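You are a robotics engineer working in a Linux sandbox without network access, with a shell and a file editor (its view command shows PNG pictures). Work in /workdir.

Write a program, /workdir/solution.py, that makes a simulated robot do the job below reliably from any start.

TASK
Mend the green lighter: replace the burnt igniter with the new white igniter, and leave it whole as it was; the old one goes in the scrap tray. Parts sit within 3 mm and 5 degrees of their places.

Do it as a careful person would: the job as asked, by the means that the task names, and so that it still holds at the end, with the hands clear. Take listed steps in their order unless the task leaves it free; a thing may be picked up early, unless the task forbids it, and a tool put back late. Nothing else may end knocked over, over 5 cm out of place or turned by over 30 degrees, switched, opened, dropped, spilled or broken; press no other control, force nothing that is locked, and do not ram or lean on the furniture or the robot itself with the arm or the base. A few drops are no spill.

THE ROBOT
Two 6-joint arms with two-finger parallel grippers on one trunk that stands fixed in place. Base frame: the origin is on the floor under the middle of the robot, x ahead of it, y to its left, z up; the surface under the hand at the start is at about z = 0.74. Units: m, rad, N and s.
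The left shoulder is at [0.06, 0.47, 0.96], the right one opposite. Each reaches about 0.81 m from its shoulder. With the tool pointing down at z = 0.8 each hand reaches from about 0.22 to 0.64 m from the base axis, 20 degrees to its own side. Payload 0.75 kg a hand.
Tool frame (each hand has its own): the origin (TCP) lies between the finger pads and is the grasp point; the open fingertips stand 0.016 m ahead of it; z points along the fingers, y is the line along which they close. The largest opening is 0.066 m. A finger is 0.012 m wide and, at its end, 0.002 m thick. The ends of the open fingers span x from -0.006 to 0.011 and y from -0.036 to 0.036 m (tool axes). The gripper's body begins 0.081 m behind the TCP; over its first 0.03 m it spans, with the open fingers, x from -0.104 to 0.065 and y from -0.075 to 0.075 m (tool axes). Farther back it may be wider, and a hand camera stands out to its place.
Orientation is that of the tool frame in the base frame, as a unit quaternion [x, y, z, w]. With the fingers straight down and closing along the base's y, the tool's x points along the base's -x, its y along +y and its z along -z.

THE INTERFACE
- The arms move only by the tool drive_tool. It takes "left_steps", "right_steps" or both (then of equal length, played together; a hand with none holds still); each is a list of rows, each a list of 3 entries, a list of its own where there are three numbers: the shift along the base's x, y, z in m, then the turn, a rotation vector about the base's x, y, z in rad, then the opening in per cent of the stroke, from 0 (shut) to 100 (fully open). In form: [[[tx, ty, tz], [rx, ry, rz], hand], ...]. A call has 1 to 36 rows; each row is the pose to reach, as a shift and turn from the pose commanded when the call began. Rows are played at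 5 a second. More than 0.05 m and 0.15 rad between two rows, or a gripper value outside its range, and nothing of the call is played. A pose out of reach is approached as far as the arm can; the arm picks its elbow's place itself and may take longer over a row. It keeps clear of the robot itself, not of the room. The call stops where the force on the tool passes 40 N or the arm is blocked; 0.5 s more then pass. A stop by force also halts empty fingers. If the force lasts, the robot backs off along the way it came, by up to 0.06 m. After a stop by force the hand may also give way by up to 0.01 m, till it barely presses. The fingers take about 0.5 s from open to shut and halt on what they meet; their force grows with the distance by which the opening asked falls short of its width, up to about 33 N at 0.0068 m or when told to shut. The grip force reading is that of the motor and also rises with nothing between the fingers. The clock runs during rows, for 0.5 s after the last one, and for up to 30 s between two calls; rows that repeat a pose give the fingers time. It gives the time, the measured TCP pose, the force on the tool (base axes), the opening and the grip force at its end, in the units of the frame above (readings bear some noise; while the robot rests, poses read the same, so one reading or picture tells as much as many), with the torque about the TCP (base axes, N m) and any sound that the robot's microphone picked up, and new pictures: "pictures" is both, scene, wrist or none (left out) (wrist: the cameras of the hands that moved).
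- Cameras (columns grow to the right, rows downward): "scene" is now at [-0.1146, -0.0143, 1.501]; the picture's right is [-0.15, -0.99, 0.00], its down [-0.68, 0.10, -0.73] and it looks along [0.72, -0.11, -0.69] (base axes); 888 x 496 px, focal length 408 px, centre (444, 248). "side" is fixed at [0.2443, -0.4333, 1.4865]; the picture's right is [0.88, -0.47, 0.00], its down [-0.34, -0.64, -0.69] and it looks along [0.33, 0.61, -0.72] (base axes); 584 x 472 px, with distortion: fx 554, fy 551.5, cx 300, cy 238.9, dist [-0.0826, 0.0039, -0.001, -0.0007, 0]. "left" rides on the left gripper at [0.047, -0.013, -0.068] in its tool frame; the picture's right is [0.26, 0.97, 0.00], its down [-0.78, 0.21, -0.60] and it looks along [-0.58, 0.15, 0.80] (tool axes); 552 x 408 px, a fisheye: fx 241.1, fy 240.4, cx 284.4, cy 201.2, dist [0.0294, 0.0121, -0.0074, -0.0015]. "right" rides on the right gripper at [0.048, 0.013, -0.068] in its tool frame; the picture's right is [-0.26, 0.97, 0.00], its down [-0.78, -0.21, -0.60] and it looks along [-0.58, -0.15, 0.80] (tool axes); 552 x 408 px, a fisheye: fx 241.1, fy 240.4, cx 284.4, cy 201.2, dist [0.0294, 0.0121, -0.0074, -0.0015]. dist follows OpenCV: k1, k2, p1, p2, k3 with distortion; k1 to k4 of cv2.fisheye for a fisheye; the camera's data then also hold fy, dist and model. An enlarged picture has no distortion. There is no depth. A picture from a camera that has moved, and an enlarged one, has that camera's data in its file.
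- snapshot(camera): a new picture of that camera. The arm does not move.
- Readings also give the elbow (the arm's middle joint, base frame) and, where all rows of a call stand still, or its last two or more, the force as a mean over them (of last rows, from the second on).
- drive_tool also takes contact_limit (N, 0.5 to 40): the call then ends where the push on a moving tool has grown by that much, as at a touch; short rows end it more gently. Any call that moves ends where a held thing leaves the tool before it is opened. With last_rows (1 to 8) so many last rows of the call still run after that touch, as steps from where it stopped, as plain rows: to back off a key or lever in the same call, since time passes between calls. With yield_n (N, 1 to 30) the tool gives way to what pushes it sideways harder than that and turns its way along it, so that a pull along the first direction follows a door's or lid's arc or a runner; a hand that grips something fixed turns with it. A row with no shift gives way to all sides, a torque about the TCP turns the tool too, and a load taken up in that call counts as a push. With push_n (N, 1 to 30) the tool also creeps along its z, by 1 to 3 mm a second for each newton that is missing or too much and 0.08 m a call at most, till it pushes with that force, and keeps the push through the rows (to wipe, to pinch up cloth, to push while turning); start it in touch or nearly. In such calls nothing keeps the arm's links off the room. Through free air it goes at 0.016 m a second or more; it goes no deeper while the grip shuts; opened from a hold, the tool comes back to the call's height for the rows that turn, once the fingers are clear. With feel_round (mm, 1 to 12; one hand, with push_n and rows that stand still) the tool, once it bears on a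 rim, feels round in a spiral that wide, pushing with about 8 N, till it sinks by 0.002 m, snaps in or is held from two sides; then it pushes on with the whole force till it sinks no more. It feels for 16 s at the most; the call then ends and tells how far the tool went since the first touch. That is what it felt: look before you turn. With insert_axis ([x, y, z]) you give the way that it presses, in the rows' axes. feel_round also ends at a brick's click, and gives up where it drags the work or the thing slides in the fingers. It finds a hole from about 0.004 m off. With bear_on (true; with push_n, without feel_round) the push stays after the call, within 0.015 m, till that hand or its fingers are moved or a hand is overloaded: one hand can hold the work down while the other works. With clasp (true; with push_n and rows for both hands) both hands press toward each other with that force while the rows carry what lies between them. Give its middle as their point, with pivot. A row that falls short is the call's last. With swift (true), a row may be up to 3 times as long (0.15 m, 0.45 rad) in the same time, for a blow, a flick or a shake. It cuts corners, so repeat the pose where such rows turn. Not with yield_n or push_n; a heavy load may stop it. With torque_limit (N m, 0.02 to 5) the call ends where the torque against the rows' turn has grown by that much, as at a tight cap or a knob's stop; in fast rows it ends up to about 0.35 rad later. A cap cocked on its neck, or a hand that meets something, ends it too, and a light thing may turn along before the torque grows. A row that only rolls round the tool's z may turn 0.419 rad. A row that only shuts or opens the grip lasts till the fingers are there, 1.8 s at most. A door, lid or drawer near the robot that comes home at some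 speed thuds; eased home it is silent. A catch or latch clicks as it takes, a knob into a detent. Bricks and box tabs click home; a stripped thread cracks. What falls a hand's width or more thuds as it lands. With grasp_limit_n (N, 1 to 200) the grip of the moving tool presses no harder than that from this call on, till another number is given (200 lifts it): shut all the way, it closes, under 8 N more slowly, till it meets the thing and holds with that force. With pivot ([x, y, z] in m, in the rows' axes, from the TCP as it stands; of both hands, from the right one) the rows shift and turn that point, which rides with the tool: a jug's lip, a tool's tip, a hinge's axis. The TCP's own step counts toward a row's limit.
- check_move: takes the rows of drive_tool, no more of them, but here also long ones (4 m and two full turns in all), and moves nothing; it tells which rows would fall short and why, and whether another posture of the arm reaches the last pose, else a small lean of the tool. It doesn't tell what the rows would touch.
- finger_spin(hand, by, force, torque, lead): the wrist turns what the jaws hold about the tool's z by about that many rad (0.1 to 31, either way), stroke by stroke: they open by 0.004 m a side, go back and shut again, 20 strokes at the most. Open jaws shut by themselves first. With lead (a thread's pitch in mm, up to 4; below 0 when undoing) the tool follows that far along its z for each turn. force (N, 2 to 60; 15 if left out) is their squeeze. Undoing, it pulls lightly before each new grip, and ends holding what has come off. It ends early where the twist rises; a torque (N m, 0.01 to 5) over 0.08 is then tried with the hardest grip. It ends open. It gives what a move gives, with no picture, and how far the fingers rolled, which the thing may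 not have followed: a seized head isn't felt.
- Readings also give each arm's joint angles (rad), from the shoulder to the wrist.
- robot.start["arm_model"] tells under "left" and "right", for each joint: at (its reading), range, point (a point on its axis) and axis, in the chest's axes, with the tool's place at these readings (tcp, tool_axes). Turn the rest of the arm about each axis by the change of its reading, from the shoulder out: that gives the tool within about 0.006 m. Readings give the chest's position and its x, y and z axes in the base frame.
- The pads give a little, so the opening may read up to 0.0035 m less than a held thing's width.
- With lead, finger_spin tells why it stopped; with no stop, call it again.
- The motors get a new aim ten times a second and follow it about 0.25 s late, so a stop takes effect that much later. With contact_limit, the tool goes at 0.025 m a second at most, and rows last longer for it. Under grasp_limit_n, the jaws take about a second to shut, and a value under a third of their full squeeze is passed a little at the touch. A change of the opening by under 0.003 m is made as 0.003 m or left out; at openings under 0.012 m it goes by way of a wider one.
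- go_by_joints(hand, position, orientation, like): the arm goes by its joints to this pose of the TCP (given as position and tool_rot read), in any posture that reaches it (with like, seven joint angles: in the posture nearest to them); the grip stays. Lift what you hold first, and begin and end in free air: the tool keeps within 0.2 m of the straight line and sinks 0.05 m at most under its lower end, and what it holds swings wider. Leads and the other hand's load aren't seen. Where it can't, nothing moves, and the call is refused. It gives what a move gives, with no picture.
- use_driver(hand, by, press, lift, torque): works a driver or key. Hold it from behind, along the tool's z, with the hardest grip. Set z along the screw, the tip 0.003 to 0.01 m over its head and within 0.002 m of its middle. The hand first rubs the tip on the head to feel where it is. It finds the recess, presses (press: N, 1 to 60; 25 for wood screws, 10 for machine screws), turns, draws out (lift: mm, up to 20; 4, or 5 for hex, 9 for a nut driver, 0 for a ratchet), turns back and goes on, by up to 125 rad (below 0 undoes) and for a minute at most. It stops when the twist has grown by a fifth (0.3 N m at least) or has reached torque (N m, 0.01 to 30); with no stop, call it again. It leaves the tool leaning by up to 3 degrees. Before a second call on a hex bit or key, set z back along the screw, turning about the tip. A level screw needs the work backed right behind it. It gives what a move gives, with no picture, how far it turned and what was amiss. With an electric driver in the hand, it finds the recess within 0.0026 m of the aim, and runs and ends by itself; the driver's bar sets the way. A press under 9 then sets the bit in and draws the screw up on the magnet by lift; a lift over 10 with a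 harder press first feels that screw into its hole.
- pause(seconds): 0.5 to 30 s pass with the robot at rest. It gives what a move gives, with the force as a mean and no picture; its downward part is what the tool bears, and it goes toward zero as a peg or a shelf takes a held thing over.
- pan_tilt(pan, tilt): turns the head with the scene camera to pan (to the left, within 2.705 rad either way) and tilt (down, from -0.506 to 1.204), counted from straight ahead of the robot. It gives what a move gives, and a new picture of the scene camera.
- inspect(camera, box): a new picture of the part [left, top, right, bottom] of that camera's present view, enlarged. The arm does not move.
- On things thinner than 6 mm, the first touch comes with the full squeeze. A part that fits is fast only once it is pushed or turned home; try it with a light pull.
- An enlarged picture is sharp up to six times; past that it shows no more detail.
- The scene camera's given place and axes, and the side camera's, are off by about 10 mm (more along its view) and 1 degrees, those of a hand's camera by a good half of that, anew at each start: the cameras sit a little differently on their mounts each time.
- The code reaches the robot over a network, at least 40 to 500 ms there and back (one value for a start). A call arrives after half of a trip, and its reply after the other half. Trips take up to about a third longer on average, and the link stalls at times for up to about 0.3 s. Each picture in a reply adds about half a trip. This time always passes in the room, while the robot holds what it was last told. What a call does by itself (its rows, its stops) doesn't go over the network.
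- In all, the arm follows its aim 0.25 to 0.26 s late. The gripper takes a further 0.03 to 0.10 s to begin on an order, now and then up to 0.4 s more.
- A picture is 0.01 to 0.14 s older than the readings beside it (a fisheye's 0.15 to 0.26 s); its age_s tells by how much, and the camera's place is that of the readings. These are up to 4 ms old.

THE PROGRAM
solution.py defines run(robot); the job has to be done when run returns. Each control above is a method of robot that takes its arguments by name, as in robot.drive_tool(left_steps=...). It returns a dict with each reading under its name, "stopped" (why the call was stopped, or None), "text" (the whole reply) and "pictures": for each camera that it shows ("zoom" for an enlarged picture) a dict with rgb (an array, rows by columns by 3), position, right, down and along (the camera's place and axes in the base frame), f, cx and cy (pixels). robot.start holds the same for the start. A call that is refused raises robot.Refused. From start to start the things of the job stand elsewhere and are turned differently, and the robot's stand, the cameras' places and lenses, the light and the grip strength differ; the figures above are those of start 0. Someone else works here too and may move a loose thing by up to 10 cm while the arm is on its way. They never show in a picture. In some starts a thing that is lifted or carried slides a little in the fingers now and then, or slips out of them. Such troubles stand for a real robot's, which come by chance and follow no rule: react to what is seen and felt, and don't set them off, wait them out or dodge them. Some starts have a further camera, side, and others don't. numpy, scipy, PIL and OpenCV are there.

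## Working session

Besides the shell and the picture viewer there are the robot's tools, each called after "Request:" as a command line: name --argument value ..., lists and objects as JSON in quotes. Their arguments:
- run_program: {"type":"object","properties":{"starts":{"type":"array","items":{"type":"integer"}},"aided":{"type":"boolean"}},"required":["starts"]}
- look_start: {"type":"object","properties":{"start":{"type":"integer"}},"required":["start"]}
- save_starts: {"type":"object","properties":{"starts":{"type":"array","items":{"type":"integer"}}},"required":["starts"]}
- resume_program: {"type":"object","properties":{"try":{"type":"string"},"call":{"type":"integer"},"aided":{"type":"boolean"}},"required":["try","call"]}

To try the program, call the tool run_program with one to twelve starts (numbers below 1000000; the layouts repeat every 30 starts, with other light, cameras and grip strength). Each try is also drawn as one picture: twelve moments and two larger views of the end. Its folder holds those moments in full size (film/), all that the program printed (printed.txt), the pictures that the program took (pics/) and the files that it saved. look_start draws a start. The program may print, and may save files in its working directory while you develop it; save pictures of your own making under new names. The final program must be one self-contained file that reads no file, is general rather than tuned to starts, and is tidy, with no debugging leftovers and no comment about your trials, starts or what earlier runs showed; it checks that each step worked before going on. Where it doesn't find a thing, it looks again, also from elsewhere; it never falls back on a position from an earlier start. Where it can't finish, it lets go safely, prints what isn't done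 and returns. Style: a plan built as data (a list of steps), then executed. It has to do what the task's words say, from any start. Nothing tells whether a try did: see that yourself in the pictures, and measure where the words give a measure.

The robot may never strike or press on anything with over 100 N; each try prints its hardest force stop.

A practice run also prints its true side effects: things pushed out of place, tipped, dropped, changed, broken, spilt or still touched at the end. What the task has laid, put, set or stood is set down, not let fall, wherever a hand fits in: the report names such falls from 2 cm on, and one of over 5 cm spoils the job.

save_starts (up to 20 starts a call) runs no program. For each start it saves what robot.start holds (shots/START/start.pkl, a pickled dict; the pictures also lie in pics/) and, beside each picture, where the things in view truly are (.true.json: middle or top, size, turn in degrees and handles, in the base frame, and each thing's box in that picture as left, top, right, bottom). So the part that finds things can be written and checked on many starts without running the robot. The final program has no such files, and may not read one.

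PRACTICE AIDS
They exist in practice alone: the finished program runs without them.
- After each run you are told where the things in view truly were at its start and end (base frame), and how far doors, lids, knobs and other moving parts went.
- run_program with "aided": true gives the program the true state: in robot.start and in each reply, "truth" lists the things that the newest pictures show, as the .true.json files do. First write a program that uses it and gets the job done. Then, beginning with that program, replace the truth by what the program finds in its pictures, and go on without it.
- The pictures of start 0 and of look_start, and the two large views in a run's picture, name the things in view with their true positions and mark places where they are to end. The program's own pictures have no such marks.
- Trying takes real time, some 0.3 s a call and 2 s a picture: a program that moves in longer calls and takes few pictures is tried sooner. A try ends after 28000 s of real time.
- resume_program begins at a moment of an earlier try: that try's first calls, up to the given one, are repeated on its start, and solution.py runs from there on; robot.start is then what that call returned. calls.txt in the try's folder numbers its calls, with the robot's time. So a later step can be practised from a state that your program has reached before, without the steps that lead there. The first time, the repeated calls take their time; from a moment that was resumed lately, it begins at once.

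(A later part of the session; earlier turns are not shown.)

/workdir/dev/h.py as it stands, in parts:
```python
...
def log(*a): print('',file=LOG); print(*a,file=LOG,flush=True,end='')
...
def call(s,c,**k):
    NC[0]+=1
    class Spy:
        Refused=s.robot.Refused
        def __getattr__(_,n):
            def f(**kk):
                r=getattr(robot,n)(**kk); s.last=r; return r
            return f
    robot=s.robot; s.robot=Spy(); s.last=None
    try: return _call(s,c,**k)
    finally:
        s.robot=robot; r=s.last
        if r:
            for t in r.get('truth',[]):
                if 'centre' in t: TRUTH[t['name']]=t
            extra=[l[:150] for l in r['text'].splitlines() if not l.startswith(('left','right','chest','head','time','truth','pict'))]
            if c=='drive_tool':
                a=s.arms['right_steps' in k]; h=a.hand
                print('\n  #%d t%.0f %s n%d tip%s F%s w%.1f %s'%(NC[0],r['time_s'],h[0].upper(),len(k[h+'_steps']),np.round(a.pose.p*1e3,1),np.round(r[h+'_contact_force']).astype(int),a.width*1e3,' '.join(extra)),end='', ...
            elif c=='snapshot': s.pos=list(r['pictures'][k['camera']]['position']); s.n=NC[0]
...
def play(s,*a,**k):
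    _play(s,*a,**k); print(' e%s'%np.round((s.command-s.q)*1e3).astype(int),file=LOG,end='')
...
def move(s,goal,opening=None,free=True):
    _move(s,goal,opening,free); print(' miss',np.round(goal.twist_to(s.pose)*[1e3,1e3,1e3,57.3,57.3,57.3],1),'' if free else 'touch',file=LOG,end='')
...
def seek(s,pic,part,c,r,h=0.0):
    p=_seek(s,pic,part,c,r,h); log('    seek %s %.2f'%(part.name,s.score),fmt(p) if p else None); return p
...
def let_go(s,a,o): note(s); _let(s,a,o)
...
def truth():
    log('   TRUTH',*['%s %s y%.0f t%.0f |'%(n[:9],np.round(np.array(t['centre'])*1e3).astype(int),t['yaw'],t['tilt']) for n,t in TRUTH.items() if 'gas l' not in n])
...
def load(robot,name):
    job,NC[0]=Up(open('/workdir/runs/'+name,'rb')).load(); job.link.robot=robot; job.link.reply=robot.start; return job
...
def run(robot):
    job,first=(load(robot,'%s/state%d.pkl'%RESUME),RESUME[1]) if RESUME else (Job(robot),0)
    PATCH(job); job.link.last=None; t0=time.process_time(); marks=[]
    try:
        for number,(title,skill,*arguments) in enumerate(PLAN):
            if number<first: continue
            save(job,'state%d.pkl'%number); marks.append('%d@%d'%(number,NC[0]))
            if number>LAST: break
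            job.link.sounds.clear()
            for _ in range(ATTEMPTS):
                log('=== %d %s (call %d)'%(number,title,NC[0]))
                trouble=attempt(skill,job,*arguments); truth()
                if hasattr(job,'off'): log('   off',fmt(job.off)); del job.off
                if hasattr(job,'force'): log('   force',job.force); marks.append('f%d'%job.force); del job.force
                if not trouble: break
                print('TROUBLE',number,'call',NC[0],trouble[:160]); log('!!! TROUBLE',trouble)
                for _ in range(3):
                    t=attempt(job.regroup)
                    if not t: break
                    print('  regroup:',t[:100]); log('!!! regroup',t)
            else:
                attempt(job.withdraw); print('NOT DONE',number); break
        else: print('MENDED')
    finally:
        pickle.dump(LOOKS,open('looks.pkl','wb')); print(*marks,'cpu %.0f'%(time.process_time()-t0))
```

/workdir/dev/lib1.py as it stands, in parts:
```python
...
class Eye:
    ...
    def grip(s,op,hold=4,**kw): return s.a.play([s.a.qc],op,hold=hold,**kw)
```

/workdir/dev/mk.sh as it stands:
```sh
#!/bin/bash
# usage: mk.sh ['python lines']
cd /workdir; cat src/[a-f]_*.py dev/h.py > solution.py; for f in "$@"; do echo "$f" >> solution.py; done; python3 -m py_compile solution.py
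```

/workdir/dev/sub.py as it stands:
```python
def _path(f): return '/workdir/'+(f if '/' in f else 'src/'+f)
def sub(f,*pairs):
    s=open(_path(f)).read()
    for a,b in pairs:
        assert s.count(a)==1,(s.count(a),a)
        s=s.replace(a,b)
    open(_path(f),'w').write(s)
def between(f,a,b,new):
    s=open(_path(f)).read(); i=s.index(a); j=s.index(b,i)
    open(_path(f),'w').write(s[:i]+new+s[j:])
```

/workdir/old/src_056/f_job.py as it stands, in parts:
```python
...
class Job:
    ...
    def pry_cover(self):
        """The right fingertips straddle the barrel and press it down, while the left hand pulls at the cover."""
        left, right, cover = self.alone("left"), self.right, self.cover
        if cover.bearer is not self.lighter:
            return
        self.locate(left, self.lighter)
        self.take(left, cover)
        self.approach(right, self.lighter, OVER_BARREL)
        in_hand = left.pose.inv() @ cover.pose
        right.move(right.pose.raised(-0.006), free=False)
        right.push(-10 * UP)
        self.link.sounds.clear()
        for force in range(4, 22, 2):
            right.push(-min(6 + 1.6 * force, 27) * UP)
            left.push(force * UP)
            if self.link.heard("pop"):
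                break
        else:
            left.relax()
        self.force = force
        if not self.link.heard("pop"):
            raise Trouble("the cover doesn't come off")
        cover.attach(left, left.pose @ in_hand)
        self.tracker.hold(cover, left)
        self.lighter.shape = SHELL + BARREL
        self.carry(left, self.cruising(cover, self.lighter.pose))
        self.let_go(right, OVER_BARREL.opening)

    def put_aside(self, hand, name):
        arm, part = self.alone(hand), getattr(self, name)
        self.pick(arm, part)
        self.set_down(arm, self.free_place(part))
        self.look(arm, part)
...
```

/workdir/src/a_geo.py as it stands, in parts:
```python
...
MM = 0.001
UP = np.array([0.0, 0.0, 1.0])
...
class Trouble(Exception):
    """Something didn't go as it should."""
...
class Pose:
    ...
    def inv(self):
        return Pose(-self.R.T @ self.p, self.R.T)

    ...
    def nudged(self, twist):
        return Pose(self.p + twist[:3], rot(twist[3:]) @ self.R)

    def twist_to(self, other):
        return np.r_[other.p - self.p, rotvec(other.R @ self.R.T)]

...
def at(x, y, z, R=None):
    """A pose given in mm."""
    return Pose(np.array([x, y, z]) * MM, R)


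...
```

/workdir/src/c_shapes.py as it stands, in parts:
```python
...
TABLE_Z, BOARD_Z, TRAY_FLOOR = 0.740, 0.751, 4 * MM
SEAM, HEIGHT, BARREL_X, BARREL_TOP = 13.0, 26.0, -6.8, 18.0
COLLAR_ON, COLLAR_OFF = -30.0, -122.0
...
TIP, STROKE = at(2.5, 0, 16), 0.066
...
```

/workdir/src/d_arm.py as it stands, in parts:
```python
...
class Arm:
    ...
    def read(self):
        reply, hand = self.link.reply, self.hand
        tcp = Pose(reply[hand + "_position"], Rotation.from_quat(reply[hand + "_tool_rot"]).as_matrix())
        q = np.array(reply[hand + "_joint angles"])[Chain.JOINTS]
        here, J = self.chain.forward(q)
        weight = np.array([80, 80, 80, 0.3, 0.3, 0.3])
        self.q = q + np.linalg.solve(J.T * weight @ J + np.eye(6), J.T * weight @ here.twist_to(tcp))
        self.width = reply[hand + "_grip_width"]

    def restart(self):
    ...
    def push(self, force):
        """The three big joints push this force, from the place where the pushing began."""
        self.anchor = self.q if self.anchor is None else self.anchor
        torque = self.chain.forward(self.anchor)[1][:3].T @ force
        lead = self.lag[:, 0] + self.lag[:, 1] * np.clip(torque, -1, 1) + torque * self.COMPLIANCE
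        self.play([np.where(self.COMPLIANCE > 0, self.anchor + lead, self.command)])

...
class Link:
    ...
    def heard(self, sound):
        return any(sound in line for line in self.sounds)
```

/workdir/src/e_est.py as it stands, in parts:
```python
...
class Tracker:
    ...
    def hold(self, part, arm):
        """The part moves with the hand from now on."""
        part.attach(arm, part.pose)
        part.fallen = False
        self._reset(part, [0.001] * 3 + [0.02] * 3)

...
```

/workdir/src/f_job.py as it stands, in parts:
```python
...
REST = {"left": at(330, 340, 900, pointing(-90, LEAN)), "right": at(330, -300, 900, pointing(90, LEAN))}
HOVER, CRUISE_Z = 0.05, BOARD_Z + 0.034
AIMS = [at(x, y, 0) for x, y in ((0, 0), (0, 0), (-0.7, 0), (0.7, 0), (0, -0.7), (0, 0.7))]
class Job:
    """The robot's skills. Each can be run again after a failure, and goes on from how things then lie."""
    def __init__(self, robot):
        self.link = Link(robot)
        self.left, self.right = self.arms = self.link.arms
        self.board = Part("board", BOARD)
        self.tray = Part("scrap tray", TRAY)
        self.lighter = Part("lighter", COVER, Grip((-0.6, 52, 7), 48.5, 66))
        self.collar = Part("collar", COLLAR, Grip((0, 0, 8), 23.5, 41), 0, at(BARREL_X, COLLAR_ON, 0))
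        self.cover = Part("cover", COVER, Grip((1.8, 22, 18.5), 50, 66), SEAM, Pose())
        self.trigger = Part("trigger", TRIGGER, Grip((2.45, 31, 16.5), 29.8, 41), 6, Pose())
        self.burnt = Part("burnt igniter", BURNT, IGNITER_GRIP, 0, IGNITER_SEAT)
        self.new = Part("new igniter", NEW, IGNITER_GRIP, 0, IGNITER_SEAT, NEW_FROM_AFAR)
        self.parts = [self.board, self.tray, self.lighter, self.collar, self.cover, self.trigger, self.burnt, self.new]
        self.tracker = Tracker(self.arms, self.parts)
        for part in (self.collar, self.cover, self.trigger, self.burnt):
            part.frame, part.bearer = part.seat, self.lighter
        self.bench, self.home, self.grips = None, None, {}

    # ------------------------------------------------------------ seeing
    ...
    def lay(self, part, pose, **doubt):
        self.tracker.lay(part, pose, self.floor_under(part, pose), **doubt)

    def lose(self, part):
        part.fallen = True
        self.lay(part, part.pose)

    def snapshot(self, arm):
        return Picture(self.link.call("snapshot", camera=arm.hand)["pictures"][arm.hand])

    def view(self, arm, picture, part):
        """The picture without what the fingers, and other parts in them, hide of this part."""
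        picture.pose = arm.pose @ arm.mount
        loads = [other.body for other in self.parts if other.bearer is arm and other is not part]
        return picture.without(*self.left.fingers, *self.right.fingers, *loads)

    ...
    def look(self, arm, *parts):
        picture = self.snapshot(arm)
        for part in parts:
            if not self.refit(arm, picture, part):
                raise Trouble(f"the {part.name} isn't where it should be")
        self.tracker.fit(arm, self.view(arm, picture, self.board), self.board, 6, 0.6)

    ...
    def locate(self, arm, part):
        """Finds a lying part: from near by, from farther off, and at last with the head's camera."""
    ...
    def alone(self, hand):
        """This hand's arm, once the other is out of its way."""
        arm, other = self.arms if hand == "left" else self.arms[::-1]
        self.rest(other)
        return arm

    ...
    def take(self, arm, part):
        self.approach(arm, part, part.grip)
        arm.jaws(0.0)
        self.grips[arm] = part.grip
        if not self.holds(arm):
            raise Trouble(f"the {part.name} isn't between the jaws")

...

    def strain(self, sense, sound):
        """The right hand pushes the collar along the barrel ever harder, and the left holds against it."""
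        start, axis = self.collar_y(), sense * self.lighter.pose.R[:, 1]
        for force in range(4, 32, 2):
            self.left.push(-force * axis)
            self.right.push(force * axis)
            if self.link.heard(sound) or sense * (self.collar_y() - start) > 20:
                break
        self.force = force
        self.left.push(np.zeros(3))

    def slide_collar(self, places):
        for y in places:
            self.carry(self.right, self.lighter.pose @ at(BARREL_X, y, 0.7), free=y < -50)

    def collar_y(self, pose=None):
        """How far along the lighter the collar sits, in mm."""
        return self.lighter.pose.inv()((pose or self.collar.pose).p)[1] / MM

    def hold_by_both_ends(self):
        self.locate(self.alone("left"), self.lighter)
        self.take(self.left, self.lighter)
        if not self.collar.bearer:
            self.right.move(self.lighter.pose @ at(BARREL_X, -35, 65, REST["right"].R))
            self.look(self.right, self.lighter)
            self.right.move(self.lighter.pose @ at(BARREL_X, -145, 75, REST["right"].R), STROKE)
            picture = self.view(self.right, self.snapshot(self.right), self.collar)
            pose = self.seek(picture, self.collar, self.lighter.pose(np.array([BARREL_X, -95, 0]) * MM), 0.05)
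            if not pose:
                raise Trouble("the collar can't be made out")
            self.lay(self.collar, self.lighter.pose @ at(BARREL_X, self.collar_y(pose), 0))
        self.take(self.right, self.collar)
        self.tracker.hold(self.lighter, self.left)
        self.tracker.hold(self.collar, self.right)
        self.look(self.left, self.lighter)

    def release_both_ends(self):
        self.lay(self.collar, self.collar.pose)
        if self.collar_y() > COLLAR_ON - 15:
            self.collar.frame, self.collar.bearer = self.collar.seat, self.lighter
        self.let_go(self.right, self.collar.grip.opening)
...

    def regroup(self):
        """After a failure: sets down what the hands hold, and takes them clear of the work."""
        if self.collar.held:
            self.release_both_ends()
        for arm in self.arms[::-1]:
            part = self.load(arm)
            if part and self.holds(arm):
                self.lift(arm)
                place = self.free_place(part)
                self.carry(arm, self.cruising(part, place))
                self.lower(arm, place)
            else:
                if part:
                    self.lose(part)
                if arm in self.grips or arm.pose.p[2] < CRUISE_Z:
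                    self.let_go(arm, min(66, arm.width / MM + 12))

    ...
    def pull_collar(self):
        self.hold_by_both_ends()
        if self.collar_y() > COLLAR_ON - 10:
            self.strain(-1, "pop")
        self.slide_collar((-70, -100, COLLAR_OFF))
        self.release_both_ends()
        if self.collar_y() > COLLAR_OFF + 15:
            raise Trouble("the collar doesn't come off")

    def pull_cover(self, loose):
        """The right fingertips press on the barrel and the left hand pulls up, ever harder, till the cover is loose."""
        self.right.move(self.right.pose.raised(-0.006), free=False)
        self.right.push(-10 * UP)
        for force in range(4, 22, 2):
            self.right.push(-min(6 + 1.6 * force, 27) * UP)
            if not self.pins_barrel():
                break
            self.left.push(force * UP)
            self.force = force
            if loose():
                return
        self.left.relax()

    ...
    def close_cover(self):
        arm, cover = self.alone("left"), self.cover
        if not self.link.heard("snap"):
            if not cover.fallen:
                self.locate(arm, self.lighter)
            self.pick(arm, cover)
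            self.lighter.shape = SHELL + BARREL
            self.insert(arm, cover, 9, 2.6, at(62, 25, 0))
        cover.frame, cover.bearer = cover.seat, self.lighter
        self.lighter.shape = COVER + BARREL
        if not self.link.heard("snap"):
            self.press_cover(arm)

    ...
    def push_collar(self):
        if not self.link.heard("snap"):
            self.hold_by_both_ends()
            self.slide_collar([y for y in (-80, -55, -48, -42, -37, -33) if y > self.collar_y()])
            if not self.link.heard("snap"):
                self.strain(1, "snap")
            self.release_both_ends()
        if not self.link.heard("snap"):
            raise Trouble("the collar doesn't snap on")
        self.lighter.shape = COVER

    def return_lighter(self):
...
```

```bash
cd /workdir; python3 - <<'E'
exec(open('dev/sub.py').read())
sub('d_arm.py',('''        self.width = reply[hand + "_grip_width"]
''','''        self.width, self.effort = reply[hand + "_grip_width"], np.linalg.norm(reply[hand + "_contact_force"])
'''))
between('f_job.py','    def strain(self','    def regroup(self','''    def strain(self, sense, sound):
        """The right hand pushes the collar along the barrel ever harder, and the left holds against it."""
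        start, axis = self.collar_y(), sense * self.lighter.pose.R[:, 1]
        for force in range(4, 46, 2):
            self.left.push(-force * axis)
            self.right.push(force * axis)
            moved = sense * (self.collar_y() - start)
            if self.link.heard(sound) or moved > 20 or max(self.left.effort, self.right.effort) > MOST_EFFORT:
                break
        self.force = force
        self.left.push(np.zeros(3))

    def slide_collar(self, places):
        for y in places:
            self.carry(self.right, self.lighter.pose @ at(BARREL_X, y, 0.7), free=y < -50)

    def collar_y(self, pose=None):
        """How far along the lighter the collar sits, in mm."""
        return self.lighter.pose.inv()((pose or self.collar.pose).p)[1] / MM

    def hold_by_both_ends(self):
        left, right, collar = self.alone("left"), self.right, self.collar
        self.locate(left, self.lighter)
        self.take(left, self.lighter)
        if not collar.bearer:
            right.move(self.lighter.pose @ at(BARREL_X, -35, 65, REST["right"].R))
            self.look(right, self.lighter)
            right.move(self.lighter.pose @ at(BARREL_X, self.collar_y() - 25, 75, REST["right"].R), STROKE)
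            pose = self.seek(self.view(right, self.snapshot(right), collar), collar, collar.pose.p, 0.06)
            if not pose:
                raise Trouble("the collar can't be made out")
            self.lay(collar, self.lighter.pose @ at(BARREL_X, self.collar_y(pose), 0))
        self.take(right, collar)
        self.tracker.hold(self.lighter, left)
        self.tracker.hold(collar, right)
        self.look(left, self.lighter)

    def release_both_ends(self):
        for arm, part in ((self.right, self.collar), (self.left, self.lighter)):
            self.lay(part, part.pose)
            self.let_go(arm, part.grip.opening)

''')
sub('f_job.py',('''        self.hold_by_both_ends()
        if self.collar_y() > COLLAR_ON - 10:
            self.strain(-1, "pop")
        self.slide_collar((-70, -100, COLLAR_OFF))
        self.release_both_ends()
        if self.collar_y() > COLLAR_OFF + 15:
            raise Trouble("the collar doesn't come off")
''','''        if not self.link.heard("pop"):
            self.seat(self.collar)
        self.hold_by_both_ends()
        if not self.link.heard("pop"):
            self.strain(-1, "pop")
        if not self.link.heard("pop") and self.collar_y() > COLLAR_ON - 15:
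            raise Trouble("the collar doesn't come off")
        self.slide_collar([y for y in (-70, -100, COLLAR_OFF) if y < self.collar_y()])
        self.release_both_ends()
        if self.collar_y() > COLLAR_OFF + 15:
            raise Trouble("the collar doesn't slide along the barrel")
'''),
('''            raise Trouble("the collar doesn't snap on")
''','''            raise Trouble("the collar doesn't snap on")
        self.seat(self.collar)
'''),
('''    def lose(self, part):''','''    def seat(self, part):
        part.frame, part.bearer = part.seat, self.lighter

    def lose(self, part):'''),
('''            part.frame, part.bearer = part.seat, self.lighter
        self.bench''','''            self.seat(part)
        self.bench'''),
('''                part.frame, part.bearer = part.seat, self.lighter
                return''','''                self.seat(part)
                return'''),
('''seat")
        part.frame, part.bearer = part.seat, self.lighter
''','''seat")
        self.seat(part)
'''),
('        cover.frame, cover.bearer = cover.seat, self.lighter\n','        self.seat(cover)\n'),
('''            self.right.push(-min(6 + 1.6 * force, 27) * UP)
''','''            if self.right.effort < MOST_EFFORT - 3:
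                self.right.push(-min(6 + 1.6 * force, 27) * UP)
'''),
('HOVER, CRUISE_Z = 0.05, BOARD_Z + 0.034','HOVER, CRUISE_Z, MOST_EFFORT = 0.05, BOARD_Z + 0.034, 33'))
sub('dev/h.py',("if not l.startswith(('left',","if not l.startswith(('stops so','left',"))
E
cat >> dev/h.py <<'E'
# slips on purpose: SLIP={step:(nth carry in that step, how)}; how = 'drop'
SLIP={}; CARRY=[0,None]
_carry=Job.carry
def carry(s,arm,pose,free=True):
    CARRY[0]+=1; k=(CARRY[1],CARRY[0])
    if k in SLIP:
        part=s.load(arm); start=part.pose; t=SLIP.pop(k); log('### SLIP',part.name,t)
        arm.move(start.nudged(start.twist_to(pose)*t)@part.frame.inv(),free=free); w=arm.width
        arm.play([arm.command],min(STROKE,w+0.008),rest=2); arm.play([arm.command],0.0,rest=4); truth()
        raise Trouble('dropped on purpose')
    return _carry(s,arm,pose,free)
Job.carry=carry
E
sed -i 's/            job.link.sounds.clear()/            job.link.sounds.clear(); CARRY[:]=0,number/' dev/h.py; grep -n "CARRY" dev/h.py | head -3
bash dev/mk.sh 'SLIP={(1,4):0.6,(3,1):0.8,(5,3):0.6,(6,3):0.6,(7,4):0.97,(8,4):0.55,(9,4):0.5,(11,4):0.35}' && echo built
```

```text
82:            job.link.sounds.clear(); CARRY[:]=0,number
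100:SLIP={}; CARRY=[0,None]
103:    CARRY[0]+=1; k=(CARRY[1],CARRY[0])
built
```

```bash
cd /workdir && ls && ls src dev old && wc -l src/* solution.py && cat dev/mk.sh && cat dev/h.py
```

```text
__pycache__
dev
old
pics
runs
shots
solution.py
src
start0
dev:
e1.py
e2.py
e3.py
e4.py
e5.py
e6.py
e7.py
e8.py
e9.py
f1.py
f10.py
f11.py
f12.py
f13.py
f14.py
f15.py
f16.py
f2.py
f3.py
f4.py
f5.py
f6.py
f7.py
f8.py
f9.py
h.py
held.py
kin.py
lib0.py
lib1.py
mk.sh
model0.py
mont.py
ov.py
p1.py
poses.pkl
poses2.pkl
refit.py
seat.sh
shape.py
st.py
sub.py
vis.py
x1.py

old:
h1.py
src1
src2
src_044
src_054
src_056
src_059

src:
a_geo.py
b_pic.py
c_shapes.py
d_arm.py
e_est.py
f_job.py
   122 src/a_geo.py
   167 src/b_pic.py
    68 src/c_shapes.py
   153 src/d_arm.py
   153 src/e_est.py
   561 src/f_job.py
  1335 solution.py
  2559 total
#!/bin/bash
# usage: mk.sh ['python lines']
cd /workdir; cat src/[a-f]_*.py dev/h.py > solution.py; for f in "$@"; do echo "$f" >> solution.py; done; python3 -m py_compile solution.py


# ------------- dev harness
import pickle, os, time, io
np.set_printoptions(linewidth=200,formatter=dict(float=lambda x:'%.1f'%x,int=lambda x:'%d'%x))
def fmt(p): return '%s%s'%(np.round(p.p*1e3,1),np.round(np.degrees(rotvec(p.R)),1))
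LOG=open('log.txt','w'); LOOKS=[]; NC=[0]; TRUTH={}; RAW=[]
def log(*a): print('',file=LOG); print(*a,file=LOG,flush=True,end='')
_call=Link.call
def call(s,c,**k):
    NC[0]+=1
    class Spy:
        Refused=s.robot.Refused
        def __getattr__(_,n):
            def f(**kk):
                r=getattr(robot,n)(**kk); s.last=r; return r
            return f
    robot=s.robot; s.robot=Spy(); s.last=None
    try: return _call(s,c,**k)
    finally:
        s.robot=robot; r=s.last
        if r:
            for t in r.get('truth',[]):
                if 'centre' in t: TRUTH[t['name']]=t
            extra=[l[:150] for l in r['text'].splitlines() if not l.startswith(('stops so','left','right','chest','head','time','truth','pict'))]
            if c=='drive_tool':
                a=s.arms['right_steps' in k]; h=a.hand
                print('\n  #%d t%.0f %s n%d tip%s F%s w%.1f %s'%(NC[0],r['time_s'],h[0].upper(),len(k[h+'_steps']),np.round(a.pose.p*1e3,1),np.round(r[h+'_contact_force']).astype(int),a.width*1e3,' '.join(extra)),end='',file=LOG)
            elif c=='snapshot': s.pos=list(r['pictures'][k['camera']]['position']); s.n=NC[0]
Link.call=call
_play=Arm.play
def play(s,*a,**k):
    _play(s,*a,**k); print(' e%s'%np.round((s.command-s.q)*1e3).astype(int),file=LOG,end='')
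Arm.play=play
_move=Arm.move
def move(s,goal,opening=None,free=True):
    _move(s,goal,opening,free); print(' miss',np.round(goal.twist_to(s.pose)*[1e3,1e3,1e3,57.3,57.3,57.3],1),'' if free else 'touch',file=LOG,end='')
Arm.move=move
_fit=Tracker.fit
def fit(s,a,pic,part,reach,least):
    rel=a.pose.inv()@part.pose; t0=a.pose; ok=_fit(s,a,pic,part,reach,least); d=(a.pose@rel).twist_to(part.pose)*[1e3,1e3,1e3,57.3,57.3,57.3]
    log('    fit[%d] #%d %s %s%s r%d %s %.2f n%d chi%.0f d%s tipd%s'%(len(LOOKS),a.link.n,a.hand[0].upper(),part.name,'(held)'*part.held,reach,'ok' if ok else 'NO',*s.quality,np.round(d,1),np.round((a.pose.p-t0.p)*1e3,1)),fmt(part.pose) if ok and part.name!='board' else '')
    c=a.pose@a.mount
    LOOKS.append(dict(hand=a.hand,position=a.link.pos,n=a.link.n,cam=(c.p,c.R),clear=np.packbits(pic.clear),part=part.name,pose=(part.pose.p,part.pose.R),shape=[(e.channel,e.rings,e.along,e.faint) for e in part.shape],truth=dict(TRUTH)))
    return ok
Tracker.fit=fit
_seek=Job.seek
def seek(s,pic,part,c,r,h=0.0):
    p=_seek(s,pic,part,c,r,h); log('    seek %s %.2f'%(part.name,s.score),fmt(p) if p else None); return p
Job.seek=seek
_mount=find_mount
def find_mount(p,h,w):
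    m=_mount(p,h,w); log('    mount',h,m and fmt(MOUNT[h].inv()@m)); return m
_lift=Job.lift; _let=Job.let_go
def note(s):
    if hasattr(s,'miss'): log('   SEAT',s.miss[0]*1e3,fmt(s.miss[1])); del s.miss; truth()
def lift(s,a): note(s); _lift(s,a)
def let_go(s,a,o): note(s); _let(s,a,o)
Job.lift=lift; Job.let_go=let_go
def truth():
    log('   TRUTH',*['%s %s y%.0f t%.0f |'%(n[:9],np.round(np.array(t['centre'])*1e3).astype(int),t['yaw'],t['tilt']) for n,t in TRUTH.items() if 'gas l' not in n])
class Pk(pickle.Pickler):
    def persistent_id(s,o):
        for n in ('Pose','Part','Arm','Link','Job','Tracker','Chain','Edges','Grip'):
            if o is globals()[n]: return n
class Up(pickle.Unpickler):
    def persistent_load(s,n): return globals()[n]
def save(job,name):
    l=job.link; keep=l.robot,l.reply,l.last; l.robot=l.reply=l.last=None
    Pk(open(name,'wb')).dump((job,NC[0])); l.robot,l.reply,l.last=keep
def load(robot,name):
    job,NC[0]=Up(open('/workdir/runs/'+name,'rb')).load(); job.link.robot=robot; job.link.reply=robot.start; return job
RESUME=None; LAST=99; PATCH=lambda job:None
def run(robot):
    job,first=(load(robot,'%s/state%d.pkl'%RESUME),RESUME[1]) if RESUME else (Job(robot),0)
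    PATCH(job); job.link.last=None; t0=time.process_time(); marks=[]
    try:
        for number,(title,skill,*arguments) in enumerate(PLAN):
            if number<first: continue
            save(job,'state%d.pkl'%number); marks.append('%d@%d'%(number,NC[0]))
            if number>LAST: break
            job.link.sounds.clear(); CARRY[:]=0,number
            for _ in range(ATTEMPTS):
                log('=== %d %s (call %d)'%(number,title,NC[0]))
                trouble=attempt(skill,job,*arguments); truth()
                if hasattr(job,'off'): log('   off',fmt(job.off)); del job.off
                if hasattr(job,'force'): log('   force',job.force); marks.append('f%d'%job.force); del job.force
                if not trouble: break
                print('TROUBLE',number,'call',NC[0],trouble[:160]); log('!!! TROUBLE',trouble)
                for _ in range(3):
                    t=attempt(job.regroup)
                    if not t: break
                    print('  regroup:',t[:100]); log('!!! regroup',t)
            else:
                attempt(job.withdraw); print('NOT DONE',number); break
        else: print('MENDED')
    finally:
        pickle.dump(LOOKS,open('looks.pkl','wb')); print(*marks,'cpu %.0f'%(time.process_time()-t0))
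# slips on purpose: SLIP={step:(nth carry in that step, how)}; how = 'drop'
SLIP={}; CARRY=[0,None]
_carry=Job.carry
def carry(s,arm,pose,free=True):
    CARRY[0]+=1; k=(CARRY[1],CARRY[0])
    if k in SLIP:
        part=s.load(arm); start=part.pose; t=SLIP.pop(k); log('### SLIP',part.name,t)
        arm.move(start.nudged(start.twist_to(pose)*t)@part.frame.inv(),free=free); w=arm.width
        arm.play([arm.command],min(STROKE,w+0.008),rest=2); arm.play([arm.command],0.0,rest=4); truth()
        raise Trouble('dropped on purpose')
    return _carry(s,arm,pose,free)
Job.carry=carry
```

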